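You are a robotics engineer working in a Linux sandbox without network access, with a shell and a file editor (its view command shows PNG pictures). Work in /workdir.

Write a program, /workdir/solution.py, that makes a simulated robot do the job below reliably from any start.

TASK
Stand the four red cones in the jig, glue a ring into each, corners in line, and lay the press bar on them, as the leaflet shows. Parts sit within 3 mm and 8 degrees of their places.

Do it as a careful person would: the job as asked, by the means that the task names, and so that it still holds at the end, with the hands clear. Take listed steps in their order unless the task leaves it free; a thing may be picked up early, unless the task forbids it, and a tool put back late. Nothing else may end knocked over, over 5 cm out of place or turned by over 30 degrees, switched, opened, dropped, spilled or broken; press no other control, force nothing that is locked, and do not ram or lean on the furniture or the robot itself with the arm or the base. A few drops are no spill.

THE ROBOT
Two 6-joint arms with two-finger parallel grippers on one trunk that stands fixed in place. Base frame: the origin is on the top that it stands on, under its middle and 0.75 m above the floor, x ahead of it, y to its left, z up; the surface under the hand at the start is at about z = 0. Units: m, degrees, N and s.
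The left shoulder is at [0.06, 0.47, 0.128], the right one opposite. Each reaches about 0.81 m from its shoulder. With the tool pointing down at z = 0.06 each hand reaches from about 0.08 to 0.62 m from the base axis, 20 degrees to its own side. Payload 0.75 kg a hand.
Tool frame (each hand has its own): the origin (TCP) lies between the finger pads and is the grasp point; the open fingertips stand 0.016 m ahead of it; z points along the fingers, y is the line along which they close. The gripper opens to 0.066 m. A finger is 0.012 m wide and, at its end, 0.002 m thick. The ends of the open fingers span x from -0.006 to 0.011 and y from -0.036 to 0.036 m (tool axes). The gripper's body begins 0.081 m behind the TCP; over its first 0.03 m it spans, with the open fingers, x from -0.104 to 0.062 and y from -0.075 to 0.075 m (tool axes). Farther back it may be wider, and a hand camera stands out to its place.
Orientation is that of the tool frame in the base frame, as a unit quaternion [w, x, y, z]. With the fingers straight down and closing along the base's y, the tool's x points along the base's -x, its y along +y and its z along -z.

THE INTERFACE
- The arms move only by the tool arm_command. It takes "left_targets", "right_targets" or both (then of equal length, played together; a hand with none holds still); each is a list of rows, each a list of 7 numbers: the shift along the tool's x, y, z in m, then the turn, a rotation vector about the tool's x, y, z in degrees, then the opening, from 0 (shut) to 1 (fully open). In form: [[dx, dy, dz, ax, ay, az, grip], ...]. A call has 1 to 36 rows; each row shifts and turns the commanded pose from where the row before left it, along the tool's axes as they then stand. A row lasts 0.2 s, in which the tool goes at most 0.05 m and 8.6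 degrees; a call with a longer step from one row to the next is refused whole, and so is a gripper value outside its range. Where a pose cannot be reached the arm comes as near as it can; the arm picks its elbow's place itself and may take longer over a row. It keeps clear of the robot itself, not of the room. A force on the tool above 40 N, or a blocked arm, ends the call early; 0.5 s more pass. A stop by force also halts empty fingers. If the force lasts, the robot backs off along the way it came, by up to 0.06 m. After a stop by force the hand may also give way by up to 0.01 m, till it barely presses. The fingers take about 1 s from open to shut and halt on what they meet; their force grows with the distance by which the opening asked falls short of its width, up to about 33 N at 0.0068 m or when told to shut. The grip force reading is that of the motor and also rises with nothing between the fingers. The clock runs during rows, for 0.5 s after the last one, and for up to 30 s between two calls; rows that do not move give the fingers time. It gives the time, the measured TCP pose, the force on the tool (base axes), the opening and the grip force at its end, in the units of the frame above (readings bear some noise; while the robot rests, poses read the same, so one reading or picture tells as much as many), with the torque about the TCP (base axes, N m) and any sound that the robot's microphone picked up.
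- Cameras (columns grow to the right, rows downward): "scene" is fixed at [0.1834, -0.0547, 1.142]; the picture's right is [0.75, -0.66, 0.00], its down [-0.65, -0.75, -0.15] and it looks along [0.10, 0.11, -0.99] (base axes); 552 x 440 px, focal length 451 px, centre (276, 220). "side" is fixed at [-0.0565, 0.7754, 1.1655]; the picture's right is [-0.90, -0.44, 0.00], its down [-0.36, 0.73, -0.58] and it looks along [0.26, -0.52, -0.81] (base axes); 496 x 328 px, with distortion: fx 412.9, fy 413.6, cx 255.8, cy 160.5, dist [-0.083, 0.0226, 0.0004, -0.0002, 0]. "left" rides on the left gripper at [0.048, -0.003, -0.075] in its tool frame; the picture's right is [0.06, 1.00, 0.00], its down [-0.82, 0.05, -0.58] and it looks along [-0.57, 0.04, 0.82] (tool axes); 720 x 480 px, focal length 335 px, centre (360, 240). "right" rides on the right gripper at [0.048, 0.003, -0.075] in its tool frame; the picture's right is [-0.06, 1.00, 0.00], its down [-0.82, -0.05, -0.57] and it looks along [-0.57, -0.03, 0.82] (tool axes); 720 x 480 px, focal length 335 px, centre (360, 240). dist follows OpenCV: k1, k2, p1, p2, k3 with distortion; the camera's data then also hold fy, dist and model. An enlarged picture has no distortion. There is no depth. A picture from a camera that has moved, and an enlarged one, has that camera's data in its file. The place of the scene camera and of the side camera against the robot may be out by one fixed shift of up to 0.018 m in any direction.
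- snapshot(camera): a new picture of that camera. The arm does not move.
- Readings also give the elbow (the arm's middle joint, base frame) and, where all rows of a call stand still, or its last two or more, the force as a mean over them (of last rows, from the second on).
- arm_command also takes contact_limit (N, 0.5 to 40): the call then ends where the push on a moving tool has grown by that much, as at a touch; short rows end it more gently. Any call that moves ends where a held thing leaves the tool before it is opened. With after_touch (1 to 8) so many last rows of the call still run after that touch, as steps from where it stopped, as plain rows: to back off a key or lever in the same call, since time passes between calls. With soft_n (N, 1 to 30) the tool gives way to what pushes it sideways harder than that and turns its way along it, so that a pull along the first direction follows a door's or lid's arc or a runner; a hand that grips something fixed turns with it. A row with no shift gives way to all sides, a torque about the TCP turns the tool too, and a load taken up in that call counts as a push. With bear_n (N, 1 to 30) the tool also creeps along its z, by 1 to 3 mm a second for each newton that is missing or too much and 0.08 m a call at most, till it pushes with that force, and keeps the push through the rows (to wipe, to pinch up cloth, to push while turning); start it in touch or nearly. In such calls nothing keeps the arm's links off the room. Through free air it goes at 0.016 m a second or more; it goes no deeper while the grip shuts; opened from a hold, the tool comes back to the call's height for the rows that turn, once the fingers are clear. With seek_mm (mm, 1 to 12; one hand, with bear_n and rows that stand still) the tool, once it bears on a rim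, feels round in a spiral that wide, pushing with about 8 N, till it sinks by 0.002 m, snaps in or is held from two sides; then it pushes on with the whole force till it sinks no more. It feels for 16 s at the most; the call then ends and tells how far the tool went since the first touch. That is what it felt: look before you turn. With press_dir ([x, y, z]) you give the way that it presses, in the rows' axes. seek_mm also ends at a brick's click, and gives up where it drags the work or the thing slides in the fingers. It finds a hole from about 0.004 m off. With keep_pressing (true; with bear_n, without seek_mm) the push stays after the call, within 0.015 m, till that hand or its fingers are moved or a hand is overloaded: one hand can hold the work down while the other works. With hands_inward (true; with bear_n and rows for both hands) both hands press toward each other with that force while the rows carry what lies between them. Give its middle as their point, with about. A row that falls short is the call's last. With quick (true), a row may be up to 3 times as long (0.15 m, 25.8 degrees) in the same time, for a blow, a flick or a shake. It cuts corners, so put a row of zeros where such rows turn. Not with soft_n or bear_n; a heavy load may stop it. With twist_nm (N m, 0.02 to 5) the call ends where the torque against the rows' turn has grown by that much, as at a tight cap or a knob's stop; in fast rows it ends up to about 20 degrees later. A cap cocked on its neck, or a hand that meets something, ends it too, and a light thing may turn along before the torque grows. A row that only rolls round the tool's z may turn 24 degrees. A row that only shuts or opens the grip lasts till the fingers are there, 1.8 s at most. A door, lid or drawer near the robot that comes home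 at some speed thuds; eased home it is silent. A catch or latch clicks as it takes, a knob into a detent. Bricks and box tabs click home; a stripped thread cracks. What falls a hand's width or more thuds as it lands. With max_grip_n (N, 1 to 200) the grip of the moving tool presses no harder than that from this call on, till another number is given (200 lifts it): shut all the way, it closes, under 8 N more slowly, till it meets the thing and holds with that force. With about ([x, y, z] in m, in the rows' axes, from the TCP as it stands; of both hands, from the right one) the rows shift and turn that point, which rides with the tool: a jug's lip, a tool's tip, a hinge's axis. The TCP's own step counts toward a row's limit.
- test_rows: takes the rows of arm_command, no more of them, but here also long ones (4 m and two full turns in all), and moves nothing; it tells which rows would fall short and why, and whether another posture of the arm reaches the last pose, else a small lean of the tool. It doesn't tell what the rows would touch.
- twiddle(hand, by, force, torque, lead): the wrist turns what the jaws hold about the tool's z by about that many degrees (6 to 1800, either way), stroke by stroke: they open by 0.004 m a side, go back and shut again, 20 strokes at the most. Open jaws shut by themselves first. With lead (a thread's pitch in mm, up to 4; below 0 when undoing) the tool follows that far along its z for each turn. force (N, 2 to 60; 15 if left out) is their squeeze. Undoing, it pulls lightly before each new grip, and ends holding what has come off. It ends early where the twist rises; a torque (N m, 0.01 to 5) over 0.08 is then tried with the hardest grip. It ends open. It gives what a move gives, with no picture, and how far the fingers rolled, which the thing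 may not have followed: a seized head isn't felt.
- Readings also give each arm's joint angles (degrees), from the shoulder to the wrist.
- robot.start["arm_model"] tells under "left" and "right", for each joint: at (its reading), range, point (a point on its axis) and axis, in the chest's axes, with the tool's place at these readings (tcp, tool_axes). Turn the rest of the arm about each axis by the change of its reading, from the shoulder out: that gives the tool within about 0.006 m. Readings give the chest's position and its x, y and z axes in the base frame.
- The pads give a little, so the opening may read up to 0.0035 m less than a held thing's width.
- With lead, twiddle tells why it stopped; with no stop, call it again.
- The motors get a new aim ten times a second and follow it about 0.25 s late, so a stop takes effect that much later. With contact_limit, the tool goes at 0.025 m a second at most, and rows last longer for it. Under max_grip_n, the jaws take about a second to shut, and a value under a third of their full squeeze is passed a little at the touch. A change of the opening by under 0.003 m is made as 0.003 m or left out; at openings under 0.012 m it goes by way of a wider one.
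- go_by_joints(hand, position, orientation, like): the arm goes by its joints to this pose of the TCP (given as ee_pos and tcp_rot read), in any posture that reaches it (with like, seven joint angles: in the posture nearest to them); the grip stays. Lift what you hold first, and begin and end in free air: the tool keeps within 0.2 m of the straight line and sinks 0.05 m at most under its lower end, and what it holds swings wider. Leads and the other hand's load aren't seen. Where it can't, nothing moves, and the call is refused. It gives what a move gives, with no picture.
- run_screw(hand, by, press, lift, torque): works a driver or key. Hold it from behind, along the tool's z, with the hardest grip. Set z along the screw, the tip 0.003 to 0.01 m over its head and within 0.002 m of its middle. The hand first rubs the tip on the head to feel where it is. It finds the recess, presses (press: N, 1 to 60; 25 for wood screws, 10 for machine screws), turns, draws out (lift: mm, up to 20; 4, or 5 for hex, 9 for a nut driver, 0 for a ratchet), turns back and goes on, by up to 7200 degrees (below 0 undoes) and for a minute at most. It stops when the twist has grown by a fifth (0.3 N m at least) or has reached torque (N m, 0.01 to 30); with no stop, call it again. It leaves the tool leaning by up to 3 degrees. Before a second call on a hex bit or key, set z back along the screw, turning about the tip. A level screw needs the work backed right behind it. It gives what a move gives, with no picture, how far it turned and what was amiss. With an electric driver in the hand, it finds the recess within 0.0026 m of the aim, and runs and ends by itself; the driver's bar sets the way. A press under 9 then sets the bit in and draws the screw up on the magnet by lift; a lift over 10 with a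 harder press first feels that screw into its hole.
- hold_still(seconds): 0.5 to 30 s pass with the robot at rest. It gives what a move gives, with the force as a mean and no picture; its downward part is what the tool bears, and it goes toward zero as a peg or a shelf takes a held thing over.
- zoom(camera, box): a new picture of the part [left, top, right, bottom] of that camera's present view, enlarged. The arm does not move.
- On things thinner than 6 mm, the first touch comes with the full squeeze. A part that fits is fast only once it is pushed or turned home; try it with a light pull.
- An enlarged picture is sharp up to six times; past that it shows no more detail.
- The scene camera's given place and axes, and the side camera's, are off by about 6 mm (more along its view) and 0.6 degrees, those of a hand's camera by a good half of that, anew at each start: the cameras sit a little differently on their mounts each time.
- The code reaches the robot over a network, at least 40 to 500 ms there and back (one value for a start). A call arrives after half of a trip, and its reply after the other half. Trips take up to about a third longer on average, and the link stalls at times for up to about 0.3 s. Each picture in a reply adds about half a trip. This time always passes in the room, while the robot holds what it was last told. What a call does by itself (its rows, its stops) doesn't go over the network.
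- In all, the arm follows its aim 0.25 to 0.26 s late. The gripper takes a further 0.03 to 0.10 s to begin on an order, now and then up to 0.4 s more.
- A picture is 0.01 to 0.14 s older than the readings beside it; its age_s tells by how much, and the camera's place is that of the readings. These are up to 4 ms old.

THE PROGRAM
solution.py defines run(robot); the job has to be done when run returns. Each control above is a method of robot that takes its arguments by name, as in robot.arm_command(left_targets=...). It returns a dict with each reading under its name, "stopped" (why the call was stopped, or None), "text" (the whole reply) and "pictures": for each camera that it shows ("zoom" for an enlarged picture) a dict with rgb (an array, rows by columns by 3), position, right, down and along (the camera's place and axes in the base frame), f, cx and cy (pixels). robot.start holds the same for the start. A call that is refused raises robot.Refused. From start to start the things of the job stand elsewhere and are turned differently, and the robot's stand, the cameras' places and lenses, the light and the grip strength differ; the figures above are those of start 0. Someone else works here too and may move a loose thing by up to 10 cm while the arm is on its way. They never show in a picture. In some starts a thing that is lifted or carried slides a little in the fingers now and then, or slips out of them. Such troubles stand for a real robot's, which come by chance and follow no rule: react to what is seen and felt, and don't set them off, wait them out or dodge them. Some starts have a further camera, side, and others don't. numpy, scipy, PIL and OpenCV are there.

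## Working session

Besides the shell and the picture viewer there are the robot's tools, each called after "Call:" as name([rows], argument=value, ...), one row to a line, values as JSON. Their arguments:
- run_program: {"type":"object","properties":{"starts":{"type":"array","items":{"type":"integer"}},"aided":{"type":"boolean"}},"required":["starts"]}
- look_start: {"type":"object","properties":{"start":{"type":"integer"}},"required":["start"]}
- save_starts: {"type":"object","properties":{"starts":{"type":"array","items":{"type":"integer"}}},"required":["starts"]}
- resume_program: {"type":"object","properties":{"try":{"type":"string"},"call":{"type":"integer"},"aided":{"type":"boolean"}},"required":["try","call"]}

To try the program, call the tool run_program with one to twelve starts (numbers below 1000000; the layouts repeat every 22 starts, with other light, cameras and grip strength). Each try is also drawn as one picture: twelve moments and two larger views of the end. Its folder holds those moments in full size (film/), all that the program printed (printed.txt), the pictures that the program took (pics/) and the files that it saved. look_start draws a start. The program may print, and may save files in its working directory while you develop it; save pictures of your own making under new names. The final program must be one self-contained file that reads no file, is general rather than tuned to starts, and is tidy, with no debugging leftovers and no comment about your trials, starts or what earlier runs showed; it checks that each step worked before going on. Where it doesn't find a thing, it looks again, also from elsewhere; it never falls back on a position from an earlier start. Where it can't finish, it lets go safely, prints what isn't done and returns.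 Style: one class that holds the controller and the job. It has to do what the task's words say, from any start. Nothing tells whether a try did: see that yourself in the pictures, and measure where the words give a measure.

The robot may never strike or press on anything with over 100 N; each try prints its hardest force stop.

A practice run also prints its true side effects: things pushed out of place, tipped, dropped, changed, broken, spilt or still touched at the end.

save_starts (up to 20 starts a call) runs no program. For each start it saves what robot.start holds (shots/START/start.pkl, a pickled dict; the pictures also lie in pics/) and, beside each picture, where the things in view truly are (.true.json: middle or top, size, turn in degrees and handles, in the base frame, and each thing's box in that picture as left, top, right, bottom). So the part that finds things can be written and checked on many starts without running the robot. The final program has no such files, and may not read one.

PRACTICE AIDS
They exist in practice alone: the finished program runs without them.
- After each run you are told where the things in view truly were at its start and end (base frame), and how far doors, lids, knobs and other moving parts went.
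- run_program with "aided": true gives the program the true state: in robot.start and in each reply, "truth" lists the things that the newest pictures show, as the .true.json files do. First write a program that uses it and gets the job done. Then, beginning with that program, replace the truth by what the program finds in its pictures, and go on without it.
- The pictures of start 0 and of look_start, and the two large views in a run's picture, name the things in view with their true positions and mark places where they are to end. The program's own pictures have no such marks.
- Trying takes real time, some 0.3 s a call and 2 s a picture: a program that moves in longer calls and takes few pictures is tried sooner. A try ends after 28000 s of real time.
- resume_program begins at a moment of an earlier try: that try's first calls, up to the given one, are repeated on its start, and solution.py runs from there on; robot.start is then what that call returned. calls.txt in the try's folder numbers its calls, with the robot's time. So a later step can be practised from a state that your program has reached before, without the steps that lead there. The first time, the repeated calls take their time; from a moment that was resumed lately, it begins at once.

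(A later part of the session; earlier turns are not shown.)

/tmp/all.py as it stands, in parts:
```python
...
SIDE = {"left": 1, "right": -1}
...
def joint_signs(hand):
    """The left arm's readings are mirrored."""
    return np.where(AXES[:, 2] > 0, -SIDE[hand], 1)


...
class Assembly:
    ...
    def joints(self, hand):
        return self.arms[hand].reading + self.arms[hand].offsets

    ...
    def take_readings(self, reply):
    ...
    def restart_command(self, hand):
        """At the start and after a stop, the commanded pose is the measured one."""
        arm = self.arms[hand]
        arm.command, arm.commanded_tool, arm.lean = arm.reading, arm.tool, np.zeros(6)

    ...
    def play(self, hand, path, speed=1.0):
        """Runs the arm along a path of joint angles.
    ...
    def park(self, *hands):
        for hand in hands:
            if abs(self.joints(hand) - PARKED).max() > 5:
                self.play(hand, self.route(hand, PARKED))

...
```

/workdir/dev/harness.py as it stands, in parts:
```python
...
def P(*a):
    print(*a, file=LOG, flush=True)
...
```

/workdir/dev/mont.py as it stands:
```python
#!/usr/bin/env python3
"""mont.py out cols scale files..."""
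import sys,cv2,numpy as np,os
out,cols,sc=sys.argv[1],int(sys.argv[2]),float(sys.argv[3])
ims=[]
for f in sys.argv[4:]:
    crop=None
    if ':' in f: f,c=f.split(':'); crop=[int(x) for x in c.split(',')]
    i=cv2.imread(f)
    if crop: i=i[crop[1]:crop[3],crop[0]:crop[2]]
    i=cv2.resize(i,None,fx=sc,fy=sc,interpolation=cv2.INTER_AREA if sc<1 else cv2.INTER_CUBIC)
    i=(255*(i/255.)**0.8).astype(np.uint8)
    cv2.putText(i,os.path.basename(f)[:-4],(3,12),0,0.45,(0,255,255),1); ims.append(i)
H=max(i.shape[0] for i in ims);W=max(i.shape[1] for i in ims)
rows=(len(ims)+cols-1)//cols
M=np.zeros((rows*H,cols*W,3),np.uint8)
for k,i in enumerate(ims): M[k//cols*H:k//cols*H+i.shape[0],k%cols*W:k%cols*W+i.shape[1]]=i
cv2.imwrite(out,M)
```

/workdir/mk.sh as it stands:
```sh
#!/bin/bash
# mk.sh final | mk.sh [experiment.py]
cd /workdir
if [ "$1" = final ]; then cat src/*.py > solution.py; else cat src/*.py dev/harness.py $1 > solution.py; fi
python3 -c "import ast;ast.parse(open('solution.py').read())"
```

```bash
cd /workdir && sed -n 238,250p runs/024_start0/calls.txt | cut -c1-400; grep -h "out of reach" runs/*/log.txt | grep TEXT | cut -c1-420; ./lg 024_start0 230 | awk '/^\[24[7-9] |^\[25[0-9] /' | grep -E " q "
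```

```text
238 342.6 s snapshot
239 345.0 s zoom
240 346.9 s arm_command
241 348.0 s arm_command
242 349.0 s arm_command
243 350.1 s arm_command
244 352.0 s arm_command
245 353.6 s hold_still
246 356.5 s arm_command
247 362.2 s arm_command
248 362.4 s snapshot
249 363.0 s zoom
250 367.9 s arm_command
   TEXT ["right hand out of reach, approached as far as the arm can: row 2 (row 2: the arm would meet the robot's body; short by 0.007 m and 1.0 degrees)", "right joints allow a turn about the tool's z of: [0.0, -20.0]"]
   TEXT ["right hand out of reach, approached as far as the arm can: row 1 (row 1: the arm would meet the robot's body; short by 0.004 m and 0.0 degrees)", "right joints allow a turn about the tool's z of: [0.0, -20.0]"]
   TEXT ["right hand out of reach, approached as far as the arm can: row 2 (row 2: the arm would meet the robot's body; short by 0.008 m and 0.0 degrees)", "right joints allow a turn about the tool's z of: [0.0, -20.0]"]
   TEXT ["right hand out of reach, approached as far as the arm can: row 1 (row 1: the arm would meet the robot's body; short by 0.004 m and 0.0 degrees)", "right joints allow a turn about the tool's z of: [0.0, -20.0]"]
   TEXT ["right hand out of reach, approached as far as the arm can: row 2 (row 2: the arm would meet the robot's body; short by 0.007 m and 1.0 degrees)", "right joints allow a turn about the tool's z of: [0.0, -20.0]"]
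   TEXT ["right hand out of reach, approached as far as the arm can: row 1 (row 1: the arm would meet the robot's body; short by 0.004 m and 0.0 degrees)", "right joints allow a turn about the tool's z of: [0.0, -20.0]"]
   TEXT ["right hand out of reach, approached as far as the arm can: row 2 (row 2: the arm would meet the robot's body; short by 0.006 m and 1.0 degrees)", "right joints allow a turn about the tool's z of: [0.0, -20.0]"]
   TEXT ["right hand out of reach, approached as far as the arm can: row 1 (row 1: the arm would meet the robot's body; short by 0.004 m and 0.0 degrees)", "right joints allow a turn about the tool's z of: [0.0, -20.0]"]
   TEXT ["right hand out of reach, approached as far as the arm can: row 1 (row 1: the arm would meet the robot's body; short by 0.003 m and 1.0 degrees)", "right joints allow a turn about the tool's z of: [0.0, -20.0]"]
   TEXT ["right hand out of reach, approached as far as the arm can: row 1 (row 1: the arm would meet the robot's body; short by 0.004 m and 1.0 degrees)", "right joints allow a turn about the tool's z of: [0.0, -20.0]"]
   TEXT ["right hand out of reach, approached as far as the arm can: row 1 (row 1: the arm can't take that pose from this posture; short by 0.0 m and 3.0 degrees)", "right joints allow a turn about the tool's z of: [330.0, -10.0]"]
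   TEXT ["right hand out of reach, approached as far as the arm can: row 1 (row 1: the arm can't take that pose from this posture; short by 0.0 m and 3.0 degrees)", "right joints allow a turn about the tool's z of: [10.0, -330.0]"]
[247 362s] r q [0. -28. 86. -1. 109. 4.] dq [11.7 -31.1 -63.2 -80.3 46.3 153.2] e [0.19 -5.78 4.15 -0.74 -2.61 4.12] flip [1 0 0 0 0 0] mm [-19.8 -1.7 2.7] w 65.9
[250 368s] r q [-4. 20. 97. 34. 63. -95.] dq [-4.3 44.4 13.3 34.4 -47.2 -98.5] e [0.35 3.54 -2.8 0.06 0.53 -1.14] flip [-1 1 1 1 -1 -1] mm [10.3 2.6 -12.8] w 65.9
[252 370s] r q [-1. 21. 101. 37. 56. -97.] dq [2.4 0.4 4.9 2.5 -6.6 -0.7] e [0.18 0.71 -0.74 0.55 0.48 -0.52] flip [1 0 0 0 0 0] mm [2.1 3.2 -1.] w 65.9
[253 371s] r q [-1. 20. 102. 36. 56. -96.] dq [-0.2 -0.7 0.7 -0.6 -0.5 0.6] e [0.14 -0.01 0.29 -0.06 -0.41 -0.06] flip [-1 -1 0 -1 0 1] mm [-0.6 0.5 -1.5] w 65.9
[255 372s] r q [1. 24. 102. 39. 52. -98.] dq [2. 3.5 0.3 2.2 -4. -1.4] e [-0.13 0.09 0.25 0.68 -0.03 -0.43] flip [1 1 0 1 0 -1] mm [-0.7 0.4 -1.] w 65.9
[256 373s] r q [1. 24. 102. 38. 51. -98.] dq [0.1 -0.1 -0.3 -0.7 0. 0.5] e [0.06 0.05 0.17 0. -0.3 -0.28] flip [0 -1 -1 -1 0 1] mm [-0.3 0.1 -1.3] w 65.9
[259 377s] r q [1. 21. 101. 36. 55. -94.] dq [-0. -3.1 -1.7 -2.1 3.8 3.6] e [-0.03 0.06 0.13 0.04 0.24 -0.23] flip [0 0 0 0 1 0] mm [-1.5 0.1 -1.] w 57.1
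```

```bash
cd /workdir && ./lg 024_start6 220 | awk '/^\[13[9] |^\[14[0-8] /' | grep -v -E "fit scene|MISS scene"; ./lg 024_start6 220 | grep -E "cone [0-9] .*local \[" | awk '/^\[2[3-9][0-9] |^\[3[0-7][0-9] /' | grep -E "\-1[45][0-9]\.[0-9]* 11" | cut -c1-200;  ./lg 024_start6 220 | awk '/^\[2[3-9][0-9] |^\[3[0-7][0-9] /' | grep -E "MISS.*cone|==|route" | tr '\n' ';'
```

```text
[139 196s] dots 3 []
[139 196s] == pick ['bottle']
[144 196s] dabs r s0 c196 [240, 60] az-30 t65 h150
[144 196s] dabs r s3 c261 [60, 240] az150 t45 h-8
[144 196s] dabs r s0 c273 [240, 60] az-30 t55 h150
[144 196s] dabs r s3 c399 [120, 300] az-150 t55 h10
[144 196s] dabs r s0 c128 [240, 60] az-30 t55 h150
[144 196s] dabs r s3 c170 [60, 240] az150 t55 h-4
[144 196s] dabs r s0 c93 [240, 60] az-30 t45 h150
[144 196s] dabs r s3 c123 [60, 240] az150 t45 h-3
[144 196s] grasp right bottle [546.19 -290.81 0.] head 36 slant 68 cpu 4.0
[144 196s] route 85 gap 30 cpu 0.0
[145 208s] r q [6. 13. 136. 135. 42. -156.] dq [6.4 35.8 54. 135.6 -69.3 -156.6] e [0.68 0.79 -0.43 -0.34 -0.52 1.05] flip [1 1 1 1 -1 0] mm [-0.6 4.8 -5.5] w 66.0
[146 208s] fit right bottle sh 0.79 n 102 odd 11 d [-0.6 -0.2 -22.7 0.7 -2.8 3.5] local truth err [8.93 2.98 0.02] yaw -105.0 tilt 0 
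[146 208s] !! TROUBLE in pick the right arm can't reach there
[146 208s] !! TROUBLE in glue_cones the right arm can't reach there
[146 208s] == recover []
[147 210s] route 85 gap 23 cpu 0.0
[148 216s] r q [-0. -22. 83. 1. 113. -1.] dq [-6.2 -35.7 -53.9 -135.3 70. 155.9] e [-0.26 -0.39 0.54 0.62 0.5 -0.62] flip [-1 -1 -1 -1 1 1] mm [-3.9 1. -1.4] w 66.0
[148 216s] CHECKPOINT 148_recover call 148
[148 216s] == glue_cones []
[231 322s] fit scene cone 2 sh 0.94 n 44 odd 0 d [-0. 0. 0. -0. 0. -0.1] local [-0. 0.3 -60.1 0.3 -150.6 116.7] truth err [7.05 1.34 0.03] yaw 30.0 tilt 0 
[241 335s] fit right cone 2 sh 0.97 n 32 odd 1 d [0.1 -0. -0.4 -0.6 0.8 0.1] local [-0. 0.3 -60.2 0.3 -150.6 116.7] truth err [6.62 1.31 0.03] yaw 30.0 tilt 0 
[258 364s] fit scene cone 2 sh 0.96 n 76 odd 0 d [-0. 0. 0. 0. 0. -0.1] local [-0. 0.3 -60.2 0.3 -150.6 116.7] truth err [6.61 1.37 0.01] yaw 30.0 tilt 0 
[362 495s] fit right cone 2 sh 0.98 n 47 odd 2 d [0. -0.1 0. -1.1 0.5 -0.7] local [-0. 0.3 -60.1 0.3 -150.6 116.6] truth err [6.35 2.05 -0.18] yaw 30.0 tilt 0 
[365 498s] fit right cone 2 sh 0.89 n 62 odd 0 d [-0. 0. 0.1 -0.1 0.2 -0.2] local [-0. 0.3 -60.1 0.3 -150.6 116.6] truth err [6.38 2.02 -0.25] yaw 30.0 tilt 0 
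[235 329s] == glue_cone ['right', 0];[235 329s] route 15 gap 13 cpu 0.0;[241 335s] MISS right camera cone 4;[255 351s] route 86 gap 7 cpu 1.1;[261 364s] == put_back ['right'];[261 364s] route 60 gap -11 cpu 0.0;[275 382s] == seat_ring [3];[275 382s] == fetch ['ring', 3];[275 382s] == pick ['ring'];[280 382s] route 45 gap 7 cpu 0.0;[289 394s] route 55 gap 21 cpu 0.0;[299 409s] == seat_ring [2];[299 409s] == fetch ['ring', 2];[299 409s] == pick ['ring'];[303 409s] route 71 gap 39 cpu 0.1;[312 426s] route 73 gap 22 cpu 0.2;[324 447s] == seat_ring [1];[324 447s] == fetch ['ring', 1];[324 447s] == pick ['ring'];[327 447s] route 50 gap 39 cpu 0.0;[339 463s] route 47 gap 23 cpu 0.1;[348 476s] == seat_ring [0];[348 476s] == fetch ['ring', 0];[348 476s] == pick ['ring'];[351 476s] route 35 gap 27 cpu 0.0;[360 489s] route 41 gap 21 cpu 0.1;[373 511s] MISS right camera cone 2;[373 511s] == recover [];[374 515s] route 35 gap 41 cpu 0.0;[375 520s] == seat_ring [0];[375 520s] == fetch ['ring', 0];[375 520s] == pick ['ring'];
```

View /workdir/runs/024_start6/film.png

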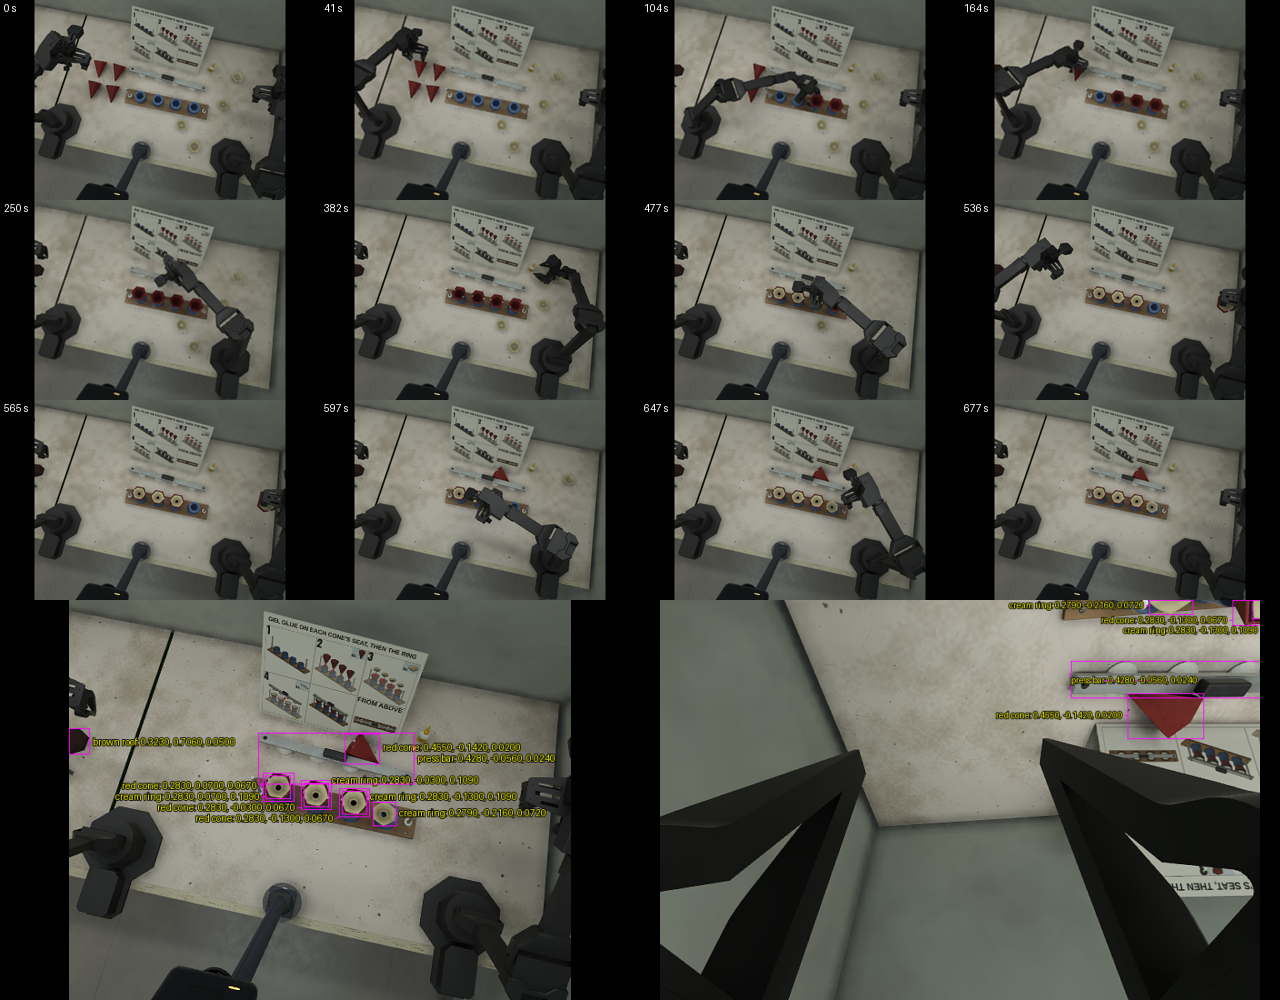

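```bash
cd /workdir && ./lg 024_start6 220 | awk '/^\[35[0-9] |^\[36[0-9] |^\[37[0-5] /' | grep -v -E "fit scene|MISS scene|jig"; ls runs/024_start6/o36*_right.jpg runs/024_start6/o37*; python3 dev/mont.py v/a.png 2 0.9 runs/024_start6/o362_right.jpg runs/024_start6/o365_right.jpg runs/024_start6/o373_right.jpg runs/024_start6/film/07*
```

```text
[351 476s] grasp right ring 3 [188.52 -184.54 0.07] head -19 slant 15 cpu 0.5
[351 476s] route 35 gap 27 cpu 0.0
[352 482s] r q [80. -2. 119. -16. 65. -74.] dq [22.9 -13.6 36. -15.7 -20.1 -40.6] e [-0.45 -0.42 -0.01 0.07 -0.06 -0.29] flip [0 1 1 0 -1 0] mm [2.2 -0.3 2.2] w 66.0
[353 482s] fit right ring 3 sh 1.00 n 108 odd 7 d [-0. 0.2 0.1 1.8 1.1 -1.9] local truth err [7.03 1.79 0.08] yaw -79.0 tilt 0 
[354 484s] r q [78. 2. 124. -18. 57. -73.] dq [-1.9 4.9 4.2 -1.3 -8.5 0.8] e [0.2 -0.15 0.26 -0.36 -0.2 0.67] flip [-1 0 0 0 0 0] mm [-0.3 -0.4 -0.1] w 66.0
[355 484s] fit right ring 3 sh 0.98 n 128 odd 1 d [-0. 0. -0. -0.2 0.6 0.8] local truth err [7. 1.85 0.11] yaw -79.0 tilt 0 
[356 486s] r q [76. 6. 126. -19. 51. -72.] dq [-1.6 3.9 1.9 -1.2 -5.8 0.5] e [-0.05 -0.05 -0.16 0.04 0.35 0.11] flip [0 0 0 0 0 0] mm [0.4 -0.2 0.9] w 66.0
[357 486s] fit right ring 3 sh 0.90 n 157 odd 1 d [-0. -0.1 -0. -0.1 -0.1 0.6] local truth err [7.01 1.87 0.13] yaw -79.0 tilt 0 
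[358 488s] grip right 0 {'max_grip_n': 12} 0.0571 9.1
[359 489s] r q [76. 3. 124. -17. 57. -75.] dq [0. -3.9 -2.1 1.4 5.7 -2.3] e [0.01 0.12 0. 0.21 0.19 -0.18] flip [0 -1 -1 1 1 -1] mm [-0.7 -0.8 -0.7] w 57.1
[359 489s] AT ring 3 [-100.53 43.54 -70.97] rot [-0.39 0.28 10.7] miss 1.5 F [-0.9, 0.1, -4.1]
[360 489s] fit right ring 3 sh 0.91 n 136 odd 0 d [0.1 -0.4 -0.2 0.3 -0.2 0.5] local [-168.3 45.5 -21.3 -0.3 -0.5 25.5] truth err [6.5 1.99 -0.37] yaw -79.0 tilt 0 
[360 489s] route 41 gap 21 cpu 0.1
[361 495s] r q [53. 4. 97. -8. 90. -38.] dq [-23.9 1.8 -26.7 9.1 33.3 37.5] e [0.35 -0. -0.28 0.32 -0.12 -0.71] flip [0 1 0 0 0 1] mm [-1.4 3.4 1.] w 57.1
[362 495s] fit right cone 2 sh 0.98 n 47 odd 2 d [0. -0.1 0. -1.1 0.5 -0.7] local [-0. 0.3 -60.1 0.3 -150.6 116.6] truth err [6.35 2.05 -0.18] yaw 30.0 tilt 0 
[362 495s] fit right cone 3 sh 0.91 n 52 odd 4 d [0.3 -0. -0. 0.1 0.1 2.1] local [-0.1 0. 0.2 0.1 50.1 116.5] truth err [4.15 2.52 0.09] yaw 90.0 tilt 0 
[362 495s] fit right cone 4 sh 0.94 n 91 odd 1 d [0.1 -0.1 -0. -0.2 -0.1 -0.1] local [-0. -0.2 -120.5 0.3 -50.3 116.3] truth err [5.57 2.07 -0.33] yaw -30.0 tilt 0 
[362 495s] fit right ring 3 sh 0.93 n 139 odd 1 d [0.2 0.4 0.1 0.1 -0.1 0.2] local [-168.1 45.6 -21.9 -0.2 -0.5 25.3] truth err [6.11 1.02 0.34] yaw -149.0 tilt 1 
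[363 497s] r q [52. 6. 100. -9. 86. -36.] dq [0. 1.5 3.4 -0.7 -4.1 2.] e [-0.09 -0.07 -0.51 -0.13 0.15 0.12] flip [0 0 1 -1 -1 0] mm [1.9 0.9 2.8] w 57.1
[363 497s] AT ring 3 [2.12 1.05 22.69] rot [0.44 -0.23 -60.2] miss 3.8 F [0.7, 1.0, 2.2]
[364 498s] r q [53. 6. 100. -9. 86. -36.] dq [0.1 0.1 0.5 0.1 -0.1 -0.1] e [0. 0.03 0.08 -0.09 -0.18 0.21] flip [1 0 0 1 0 -1] mm [0.3 0. -0.6] w 57.1
[364 498s] AT ring 3 [0.4 0.06 19.36] rot [0.08 -0.14 -60.15] miss 0.9 F [2.0, 1.4, 1.5]
[365 498s] fit right cone 2 sh 0.89 n 62 odd 0 d [-0. 0. 0.1 -0.1 0.2 -0.2] local [-0. 0.3 -60.1 0.3 -150.6 116.6] truth err [6.38 2.02 -0.25] yaw 30.0 tilt 0 
[365 498s] fit right cone 4 sh 0.98 n 118 odd 5 d [0.1 -0.1 -0. -0.3 -0.2 0.4] local [-0.1 -0.3 -120.5 0.3 -50.3 116.4] truth err [5.57 2.08 -0.22] yaw -30.0 tilt 0 
[365 498s] fit right ring 3 sh 0.93 n 139 odd 0 d [-0. 0.2 -0.1 -0. -0. 0.2] local [-168.1 45.5 -22.2 -0.2 -0.4 25.1] truth err [6.19 1.24 0.58] yaw -150.0 tilt 0 
[366 500s] r q [53. 7. 102. -9. 84. -36.] dq [0.2 0.9 1.4 -0.2 -2.1 0.3] e [-0.01 -0.35 -0.02 0.23 0.02 -0.04] flip [0 0 0 -1 0 1] mm [-0.6 0.4 2.] w 57.1
[366 500s] AT ring 3 [-0.54 0.66 8.48] rot [0.39 0.18 -60.05] miss 2.4 F [1.3, 1.6, 5.8]
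[367 501s] r q [53. 7. 102. -9. 84. -36.] dq [0. 0.3 0. -0.2 -0. 0.] e [0.04 -0.18 -0.14 0.04 0.23 0.04] flip [0 0 0 0 0 0] mm [-0.4 0.2 1.8] w 57.1
[367 501s] AT ring 3 [-0.35 0.23 8.27] rot [0.1 0.01 -60.04] miss 1.9 F [-0.6, -0.9, 10.0]
[368 502s] r q [53. 7. 102. -9. 84. -36.] dq [-0. 0.2 0.1 -0. -0.2 -0.] e [0.05 -0.24 -0.07 0.01 0.12 -0.02] flip [0 0 0 0 0 0] mm [-0.3 0.2 1.8] w 57.1
[368 502s] AT ring 3 [-0.21 0.26 8.27] rot [0.2 -0.02 -59.95] miss 2.0 F [-1.2, -2.6, 11.3]
[369 503s] r q [53. 7. 102. -9. 84. -36.] dq [-0. 0.2 0.1 -0. -0.1 0.] e [0.14 -0.16 -0.12 -0.08 0.12 0.09] flip [0 0 0 0 0 0] mm [-0.3 0.6 1.6] w 57.0
[369 503s] AT ring 3 [-0.19 0.63 8.07] rot [0.17 -0.13 -59.94] miss 1.9 F [-2.4, -0.8, 14.4]
[370 504s] r q [53. 7. 101. -9. 84. -36.] dq [-0.1 0.2 0.1 0.1 -0.1 -0.1] e [0.14 -0.13 -0.16 -0.08 0.13 0.09] flip [-1 0 0 1 0 -1] mm [-0.2 0.7 1.6] w 57.0
[370 504s] AT ring 3 [-0.08 0.73 8.07] rot [0.17 -0.13 -59.94] miss 1.9 F [-0.1, 2.6, 18.4]
[371 510s] grip right 0.066 {} 0.0592 0.0
[372 511s] r q [54. 8. 93. -9. 93. -36.] dq [1.2 -0.2 -10.2 0.3 10.4 -0.4] e [0.04 1. 1.03 0.19 -0.86 0.23] flip [1 0 -1 0 1 0] mm [-1. 0.1 -11.4] w 59.2
[373 511s] MISS right camera cone 2
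[373 511s] fit right cone 4 sh 0.82 n 84 odd 1 d [-0. -0. 0.1 -0.3 -0.5 -0.7] local [-0.1 -0.3 -120.5 0.3 -50.3 116.4] truth err [5.57 2.1 -0.25] yaw -30.0 tilt 0 
[373 511s] fit right cone 3 sh 0.98 n 57 odd 2 d [0.2 -0. -0. 0.1 0.1 0.7] local [-0.2 0. 0.2 0. 50.2 116.6] truth err [4.17 2.57 0.19] yaw 90.0 tilt 0 
[373 511s] fit right ring 2 sh 0.69 n 27 odd 0 d [0. -0.1 0. -0. -0.1 0.] local [0. -0. 0. -0. -50. 100.5] truth err [5.18 2.42 -0.64] yaw -149.0 tilt 1 
[373 511s] fit right ring 3 sh 0.82 n 126 odd 308 d [-0.5 1.3 -0.1 -10.5 6.1 43.1] local [0.2 1.5 -60.1 0. -137.8 143.4] truth err [6.27 0.45 0.09] yaw -150.0 tilt 1 
[373 511s] !! TROUBLE in seat_ring the ring 3 doesn't sit right
[373 511s] == recover []
[374 515s] route 35 gap 41 cpu 0.0
[375 520s] r q [0. -23. 82. 1. 112. -0.] dq [-53.9 -29.6 -10.3 8.7 18.4 36.2] e [0.07 -0.76 -0.17 0.69 -0.18 -0.19] flip [-1 -1 0 0 0 1] mm [-2.6 2.5 4.] w 59.3
[375 520s] CHECKPOINT 375_recover call 375
[375 520s] == seat_ring [0]
[375 520s] == fetch ['ring', 0]
[375 520s] == pick ['ring']
runs/024_start6/o360_right.jpg
runs/024_start6/o362_right.jpg
runs/024_start6/o365_right.jpg
runs/024_start6/o373_right.jpg
runs/024_start6/o376_scene.jpg
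runs/024_start6/o378_scene.jpg
```

View /workdir/v/a.png

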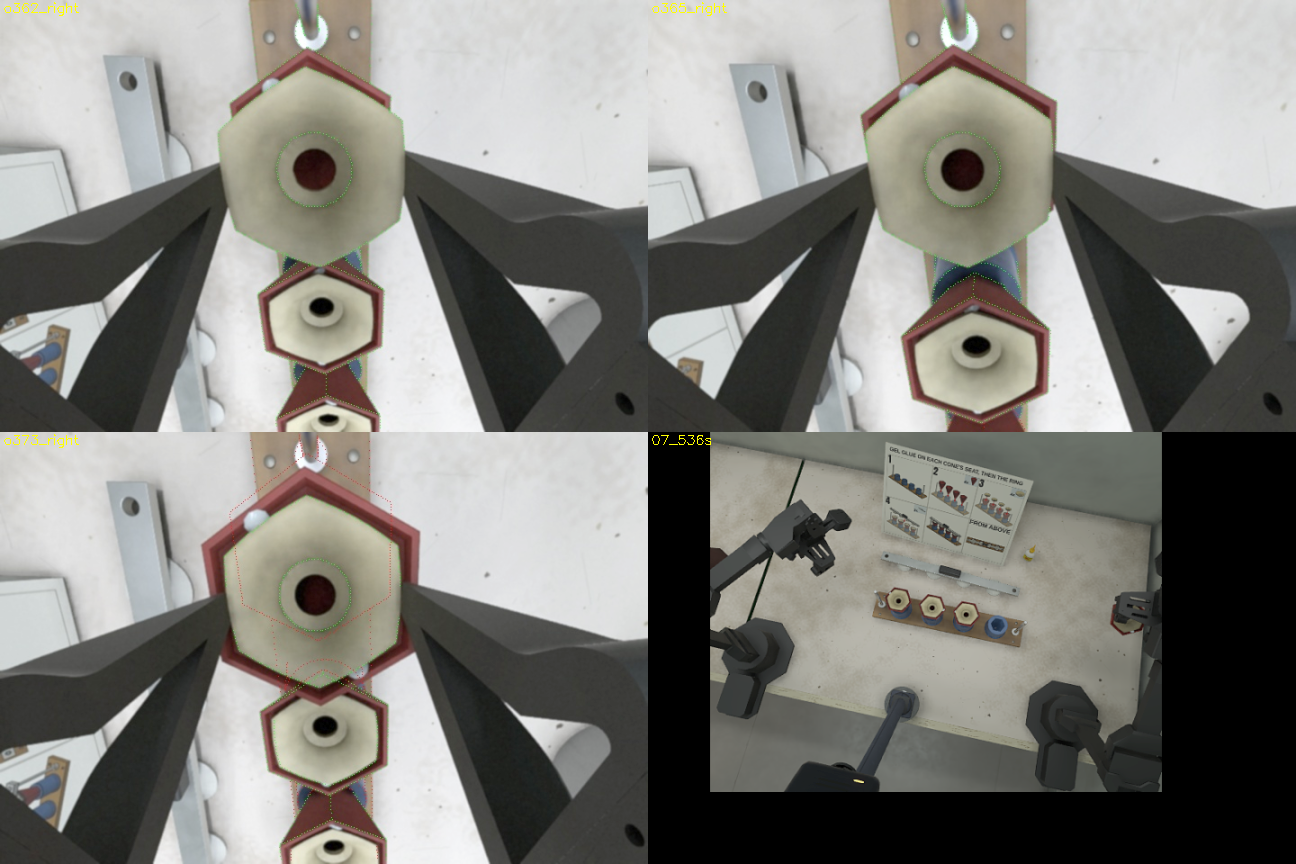

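```bash
cd /workdir && for p in 3:34[0-8] 7:35[0-4] 15:3[56][0-9] 15:31[0-9]; do s=${p%:*}; r=${p#*:}; echo "--$s"; ./lg 024_start$s 200 | grep -E "^\[$r " | grep -E "ring|grip|TROUB" | tail -9; done; python3 dev/mont.py v/a.png 2 0.9 runs/024_start3/o348_right.jpg runs/024_start7/o354_right.jpg runs/024_start15/o364_right.jpg runs/024_start15/o316_right.jpg
```

```text
--3
[340 437s] AT ring 3 [-0.1 0.73 18.82] rot [-0.09 -0.14 179.84] miss 1.5 F [0.4, -0.2, 1.8]
[341 437s] fit right ring 3 sh 0.90 n 121 odd 0 d [-0.1 0. -0.1 -0. 0. 0.] local [-119.6 -119.6 14.8 9.1 -0.4 28.3] truth err [4.42 -2.07 1.24] yaw 30.0 tilt 1 
[342 439s] AT ring 3 [-0.93 0.53 7.43] rot [0.28 -0.36 -179.83] miss 1.8 F [0.0, 0.6, 2.4]
[343 440s] AT ring 3 [1.53 0.67 5.88] rot [0.24 0.39 -179.9] miss 1.9 F [-0.2, 1.3, 3.2]
[344 441s] AT ring 3 [-0.81 -1.46 5.71] rot [0.3 0.64 179.89] miss 2.0 F [3.2, 4.1, 0.5]
[345 442s] AT ring 3 [0.04 0.51 6.18] rot [0.23 0.12 -179.98] miss 0.7 F [2.0, 2.6, -0.4]
[346 443s] grip right 0.066 {} 0.0659 0.0
[348 445s] MISS right camera ring 2
[348 445s] !! TROUBLE in seat_ring the ring 3 is not where it should be
--7
[350 488s] AT ring 4 [0.04 0.31 7.8] rot [0.35 -0.05 119.54] miss 1.7 F [-1.4, -1.4, 6.5]
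[351 489s] AT ring 4 [-0. 0.29 7.8] rot [0.39 0.07 119.56] miss 1.7 F [-1.7, -0.6, 7.9]
[352 491s] grip right 0.066 {} 0.0659 0.0
[354 492s] !! TROUBLE in seat_ring the ring 4 is not where it should be
--15
[358 481s] AT ring 3 [0.24 0.58 8.12] rot [0.14 -0.02 179.57] miss 2.0 F [-0.3, -0.3, 4.6]
[359 482s] AT ring 3 [0.23 1.17 7.74] rot [0.08 0.8 -179.88] miss 1.9 F [-0.3, -0.1, 5.4]
[360 483s] AT ring 3 [0.41 1.18 7.67] rot [-0.27 -0.8 179.93] miss 1.9 F [1.7, 1.2, 7.5]
[361 484s] AT ring 3 [0.35 0.33 7.63] rot [0.29 0.28 -179.99] miss 1.3 F [-0.4, -1.1, 5.0]
[362 485s] grip right 0.066 {} 0.0657 0.0
[364 487s] !! TROUBLE in seat_ring the ring 3 is not where it should be
[366 493s] == seat_ring [0]
[366 493s] == fetch ['ring', 0]
[366 493s] == pick ['ring']
--15
[311 409s] fit right ring 2 sh 1.00 n 109 odd 1 d [0.1 0.1 -0.2 -0.4 1.7 -0.] local truth err [2.04 -3.65 -0.02] yaw -80.0 tilt 0 
[313 411s] fit right ring 2 sh 0.98 n 46 odd 2775 d [0.2 -0.2 1.1 63.8 -43. 0.] local truth err [-3.97 -1.39 -0.03] yaw -78.0 tilt 0 
[316 414s] MISS right camera ring 2
[316 414s] !! TROUBLE in pick the ring 2 is not where it should be
[316 414s] !! TROUBLE in fetch the ring 2 is not where it should be
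[316 414s] !! TROUBLE in seat_ring the ring 2 is not where it should be
[319 422s] == seat_ring [1]
[319 422s] == fetch ['ring', 1]
[319 422s] == pick ['ring']
```

View /workdir/v/a.png

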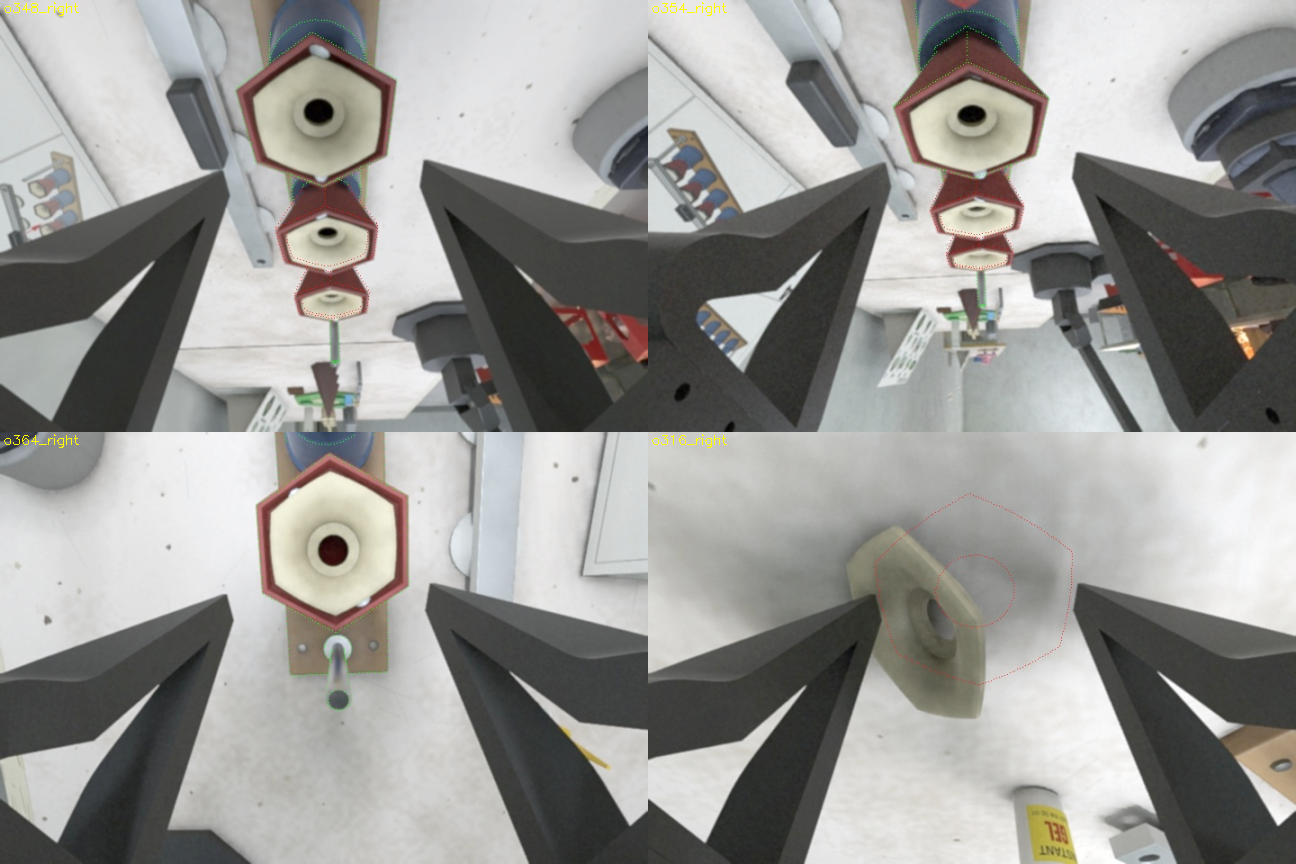

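```bash
cd /workdir && grep -h -E "odd [0-9]{3,}" runs/02[0-4]*/log.txt | sed -e 's/  */ /g' | cut -c1-150; cat > dev/x8.py <<'E'
def main(job):
    R = job.robot; h = 'right'; a = job.arms[h]
    job.take_readings(R.hold_still(seconds=.5)); job.park(*SIDE)
    def show(t, r=None):
        if r: job.take_readings(r); P(t, [l for l in r['text'].split('\n') if not any(w in l.split(':')[0] for w in ('left_', 'right_', 'chest'))])
        P(t, 'read', a.reading, 'cmd-read', a.command - a.reading, 'tool', a.tool[:3, 3] * 1e3)
    show('parked'); home = a.commanded_tool.copy(); cmd = a.command.copy()
    q = np.array([5, 0, 125, 100, 55, -150.])
    job.play(h, np.linspace(job.joints(h), q, 30)); show('there')
    for k in range(8):
        r = R.arm_command(right_targets=[[0, 0, 0, 0, 0, -4, 1]]); show(f'roll{k}', r)
        r = R.arm_command(right_targets=[[0, 0, 0, 0, 0, 0, 1]] * 2); show(f'zero{k}', r)
    show('hold', R.hold_still(seconds=1))
    for k in range(3): show('back', R.arm_command(right_targets=[[0, 0, 0, 0, 0, 4, 1]]))
    def go(T, q):
        x, y, z, w = Rotation.from_matrix(T[:3, :3]).as_quat()
        return R.go_by_joints(hand=h, position=[*map(float, T[:3, 3])], orientation=[w, x, y, z], like=[*map(float, np.insert(q * joint_signs(h), 2, 0))])
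    T = a.tool.copy(); q1 = a.reading.copy()
    show('go same', go(T, q1)); job.restart_command(h); a.command, a.commanded_tool = q1, T
    show('zero', R.arm_command(right_targets=[[0, 0, 0, 0, 0, 0, 1]] * 2))
    job.park(h); show('parked')
    job.play(h, np.linspace(job.joints(h), q, 30)); show('there')
    show('go home', go(home, cmd)); a.command, a.commanded_tool = cmd, home; show('x')
    show('zero', R.arm_command(right_targets=[[0, 0, 0, 0, 0, 0, 1]] * 2))
    job.play(h, np.linspace(job.joints(h), q, 30)); show('there')
    job.park(h)
E
./mk.sh dev/x8.py
```

```text
[313 411s] fit right ring 2 sh 0.98 n 46 odd 2775 d [ 0.2 -0.2 1.1 63.8 -43. 0. ] local truth err [-3.97 -1.39 -0.03] yaw -78.0 tilt 0 
[153 204s] fit right bottle sh 0.73 n 158 odd 543 d [ 0.3 -0.9 50. -2.2 -3.6 0.9] local truth err [ 7.69 -1.05 0.34] yaw -92.0 tilt 0 
[373 511s] fit right ring 3 sh 0.82 n 126 odd 308 d [ -0.5 1.3 -0.1 -10.5 6.1 43.1] local [ 0.2 1.5 -60.1 0. -137.8 143.4] truth err [6.27 0.45 0.09] 
[195 282s] fit right bottle sh 0.78 n 131 odd 125 d [ 5.3 -1.8 22.1 -0.6 4.5 0.6] local [ 56.6 -108.5 -33.6 39. 0.3 26.8] truth err [ 0.27 -2.21 1.43]
```

Call:
run_program(starts=[0])

```text
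start 0: the program ran to its end; ended at 60 s after 32 calls; force stops 0; side effects: none; picture: runs/025_start0/film.png
truly, at the start (base frame, m): red cone middle [0.27, 0.284, 0.018], turned 95.0 degrees; cream ring middle [0.182, -0.262, 0.008], turned 92.0 degrees; red cone middle [0.27, 0.396, 0.018], turned 86.0 degrees; cream ring middle [0.185, -0.372, 0.008], turned -83.0 degrees; red cone middle [0.4, 0.286, 0.018], turned 84.0 degrees; cream ring middle [0.506, -0.364, 0.008], turned 15.0 degrees; red cone middle [0.4, 0.394, 0.018], turned 93.0 degrees; cream ring middle [0.386, -0.395, 0.008], turned 18.0 degrees; press bar middle [0.405, -0.015, 0.024], turned -93.0 degrees; gel glue bottle middle [0.354, -0.291, 0.054], turned -110.0 degrees
truly, at the end (base frame, m): red cone middle [0.27, 0.284, 0.018], turned 95.0 degrees; cream ring middle [0.182, -0.262, 0.008], turned 92.0 degrees; red cone middle [0.27, 0.396, 0.018], turned 86.0 degrees; cream ring middle [0.185, -0.372, 0.008], turned -83.0 degrees; red cone middle [0.4, 0.286, 0.018], turned 84.0 degrees; cream ring middle [0.506, -0.364, 0.008], turned 15.0 degrees; red cone middle [0.4, 0.394, 0.018], turned 93.0 degrees; cream ring middle [0.386, -0.395, 0.008], turned 18.0 degrees; press bar middle [0.405, -0.015, 0.024], turned -93.0 degrees; gel glue bottle middle [0.354, -0.291, 0.054], turned -110.0 degrees
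```

```bash
cd /workdir && ./lg 025_start0 330
```

```text
[1 1s] route 20 gap 60 cpu 0.0
[2 3s] l q [1. -22. 82. -1. 112. 1.] dq [22.3 -5.8 4.9 -0.1 -7.8 22.4] e [0.94 0.1 -0.19 -0.53 0.3 0.94] flip [0 0 0 0 0 0] mm [-0.5 2.1 0.4] w 65.9
[2 3s] route 10 gap 60 cpu 0.0
[3 4s] r q [-0. -22. 82. 0. 112. 0.] dq [-0.2 -2.8 -9.2 0.1 2.9 0.3] e [-0.15 -0.25 0.38 0.25 -0.28 0.19] flip [0 0 0 0 0 0] mm [-0.5 0.2 -0.8] w 65.9
parked read [-0.15 -22.25 82.38 0.25 111.72 0.19] cmd-read [-0.09 -0.29 -0.66 -0.17 0.23 0.01] tool [290.7 -469.8 380.]
[4 10s] r q [5. 0. 124. 99. 55. -149.] dq [5.2 22.3 42.6 99.7 -56.7 -150.2] e [-0.01 0.41 -0.78 -1.31 0.28 0.74] flip [1 1 1 0 -1 -1] mm [0.7 1.2 -0.7] w 65.9
there read [4.99 0.41 124.22 98.69 55.28 -149.26] cmd-read [0.48 0.34 0.75 1.14 -0.21 -1.21] tool [461.3 -272. 212.8]
roll0 ['time_s: 11.2', "right joints allow a turn about the tool's z of: [330.0, -20.0]"]
roll0 read [4.99 0.63 124.36 99.11 55.16 -153.91] cmd-read [0.49 0.12 0.61 0.72 -0.09 3.44] tool [462.1 -272.4 211.1]
zero0 ['time_s: 12.2', "right joints allow a turn about the tool's z of: [330.0, -20.0]"]
zero0 read [5.09 0.67 124.42 99.12 55. -153.89] cmd-read [0.38 0.08 0.56 0.71 0.07 3.42] tool [462. -272. 210.2]
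roll1 ['time_s: 13.2', "right joints allow a turn about the tool's z of: [330.0, -10.0]"]
roll1 read [5.07 0.66 124.47 99.02 55.12 -157.49] cmd-read [0.4 0.08 0.51 0.81 -0.06 7.02] tool [461.4 -271.9 209.9]
zero1 ['time_s: 14.2', "right joints allow a turn about the tool's z of: [330.0, -10.0]"]
zero1 read [5.07 0.65 124.53 99.06 55.13 -157.55] cmd-read [0.4 0.09 0.45 0.77 -0.06 7.08] tool [461.2 -271.9 209.7]
roll2 ['time_s: 15.1', "right joints allow a turn about the tool's z of: [330.0, -10.0]"]
roll2 read [5.09 0.66 124.52 99.05 54.99 -161.34] cmd-read [0.38 0.09 0.46 0.78 0.08 10.87] tool [461.5 -272. 209.5]
zero2 ['time_s: 16.3', "right joints allow a turn about the tool's z of: [330.0, -10.0]"]
zero2 read [5.1 0.63 124.57 99.07 54.99 -161.37] cmd-read [0.38 0.11 0.41 0.76 0.08 10.9] tool [461.3 -272. 209.4]
roll3 ['time_s: 17.2', "right joints allow a turn about the tool's z of: [340.0, -10.0]"]
roll3 read [5.11 0.67 124.61 99.3 55.04 -165.66] cmd-read [0.36 0.08 0.37 0.53 0.03 15.19] tool [461.4 -271.9 209.5]
zero3 ['time_s: 18.2', "right joints allow a turn about the tool's z of: [340.0, -10.0]"]
zero3 read [5.13 0.68 124.68 99.47 55.08 -165.84] cmd-read [0.35 0.06 0.3 0.36 -0.01 15.37] tool [461.3 -271.8 209.4]
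roll4 ['time_s: 19.1', "right joints allow a turn about the tool's z of: [340.0, 0.0]"]
roll4 read [5.16 0.72 124.61 99.33 54.84 -169.64] cmd-read [0.31 0.03 0.37 0.5 0.23 19.18] tool [461.8 -271.9 208.8]
zero4 ['time_s: 20.2', "right joints allow a turn about the tool's z of: [340.0, 0.0]"]
zero4 read [5.15 0.75 124.63 99.37 55. -169.86] cmd-read [0.32 -0.01 0.34 0.46 0.07 19.39] tool [461.5 -271.7 208.8]
roll5 ['time_s: 21.0', "right joints allow a turn about the tool's z of: [350.0, 0.0]"]
roll5 read [5.21 0.69 124.63 99.26 54.8 -173.53] cmd-read [0.26 0.06 0.35 0.57 0.27 23.06] tool [461.5 -271.6 208.7]
zero5 ['time_s: 22.1', "right joints allow a turn about the tool's z of: [350.0, 0.0]"]
zero5 read [5.21 0.7 124.66 99.29 54.81 -173.58] cmd-read [0.26 0.05 0.31 0.53 0.26 23.11] tool [461.4 -271.6 208.5]
roll6 ['time_s: 22.9', "right joints allow a turn about the tool's z of: [350.0, 0.0]"]
roll6 read [5.22 0.67 124.73 99.04 54.71 -174.98] cmd-read [0.26 0.08 0.24 0.78 0.36 24.51] tool [460.9 -271.7 207.5]
zero6 ['time_s: 24.0', "right joints allow a turn about the tool's z of: [350.0, 0.0]"]
zero6 read [5.2 0.71 124.74 98.98 54.87 -175.19] cmd-read [0.27 0.03 0.23 0.85 0.2 24.72] tool [460.5 -271.5 207.3]
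roll7 ['time_s: 24.8', 'right hand out of reach, approached as far as the arm can: row 1 (row 1: joint 6 at its end (1 is at the shoulder); short by 0.001 m and 3.0 degrees)', "right joints allow a turn about the tool's z of: [350.0, 0.0]"]
roll7 read [5.2 0.69 124.66 98.09 54.82 -174.97] cmd-read [0.27 0.05 0.31 1.73 0.25 24.5] tool [459.4 -271.3 205.8]
zero7 ['time_s: 25.9', "right joints allow a turn about the tool's z of: [350.0, 0.0]"]
zero7 read [5.2 0.67 124.65 98.07 54.82 -174.92] cmd-read [0.27 0.08 0.33 1.76 0.25 24.45] tool [459.4 -271.3 206.]
hold ['time_s: 27.6']
hold read [5.25 0.64 124.7 98.26 54.75 -175.12] cmd-read [0.23 0.1 0.28 1.57 0.32 24.65] tool [459.5 -271.2 206.2]
back ['time_s: 28.4', "right joints allow a turn about the tool's z of: [340.0, 0.0]"]
back read [5.2 0.72 124.44 97.82 54.94 -171.69] cmd-read [0.28 0.03 0.54 2.01 0.13 21.22] tool [459.6 -271. 206.6]
back ['time_s: 29.3', "right joints allow a turn about the tool's z of: [340.0, 0.0]"]
back read [5.22 0.66 124.51 98.07 54.63 -168.03] cmd-read [0.26 0.09 0.47 1.76 0.44 17.56] tool [460.3 -271.5 206.6]
back ['time_s: 30.2', "right joints allow a turn about the tool's z of: [330.0, -10.0]"]
back read [5.23 0.66 124.45 97.86 54.61 -163.77] cmd-read [0.25 0.09 0.52 1.96 0.46 13.3] tool [460.2 -271.4 206.4]
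go same ['time_s: 31.1']
go same read [5.29 0.77 124.54 97.7 54.2 -163.5] cmd-read [0.19 -0.03 0.43 2.12 0.87 13.03] tool [460.5 -271.7 203.9]
zero ['time_s: 32.1', "right joints allow a turn about the tool's z of: [340.0, -10.0]"]
zero read [5.25 0.85 124.55 97.7 54.32 -163.51] cmd-read [-0.03 -0.2 -0.09 0.16 0.28 -0.26] tool [460.4 -271.7 203.5]
[26 32s] route 90 gap 60 cpu 0.0
[27 38s] r q [-1. -22. 83. 1. 112. -1.] dq [-5.3 -22.9 -42.5 -97.7 57.7 163.5] e [-0.7 0.12 0.61 0.5 0.05 -1.06] flip [0 0 0 0 0 0] mm [-0.2 -1.2 -3.6] w 65.9
parked read [-0.7 -21.88 82.61 0.5 112.05 -1.06] cmd-read [0.44 -0.84 -1.03 -0.44 0.32 1.04] tool [291. -471.2 377.2]
[28 44s] r q [6. 1. 125. 99. 55. -149.] dq [5.7 21.9 42.4 99.5 -57. -148.9] e [0.83 0.54 -0.47 -0.95 0.2 1.11] flip [1 1 1 1 -1 -1] mm [-2.4 6.7 -2.8] w 65.9
there read [5.83 0.54 124.53 99.05 55.2 -148.89] cmd-read [0.17 -0.33 0.09 0.71 -0.05 -0.55] tool [458.2 -266.5 210.7]
go home ['time_s: 47.1']
go home read [-0.14 -21.89 82.81 0.3 111.75 -0.47] cmd-read [6.14 22.1 41.8 99.46 -56.59 -148.97] tool [291.8 -469.6 376.4]
x read [-0.14 -21.89 82.81 0.3 111.75 -0.47] cmd-read [-0.1 -0.65 -1.09 -0.22 0.2 0.67] tool [291.8 -469.6 376.4]
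zero ['time_s: 48.2', "right joints allow a turn about the tool's z of: [170.0, -170.0]"]
zero read [-0.19 -21.92 82.76 0.3 111.82 -0.4] cmd-read [-0.05 -0.63 -1.04 -0.22 0.13 0.6] tool [291.5 -469.8 376.7]
[31 54s] r q [5. -0. 124. 99. 55. -149.] dq [5.2 21.9 42.2 99.7 -56.8 -149.6] e [-0.42 -0.47 -1.18 -1.24 0.12 1.45] flip [0 0 0 0 0 0] mm [2.7 -2. 8.1] w 65.9
there read [4.58 -0.47 123.82 98.76 55.12 -148.55] cmd-read [0.37 -0.15 0.13 1.02 0.01 -0.85] tool [463.3 -275.2 221.6]
[31 54s] route 80 gap 60 cpu 0.0
[32 60s] r q [0. -23. 82. 1. 112. -1.] dq [-4.6 -21.5 -41.8 -98.8 56.9 148.6] e [0.02 -0.52 0.5 0.94 0.24 -0.6] flip [-1 -1 -1 -1 1 1] mm [-3.6 3.1 -0.5] w 65.9
[32 60s] END cpu 0.753047941
```

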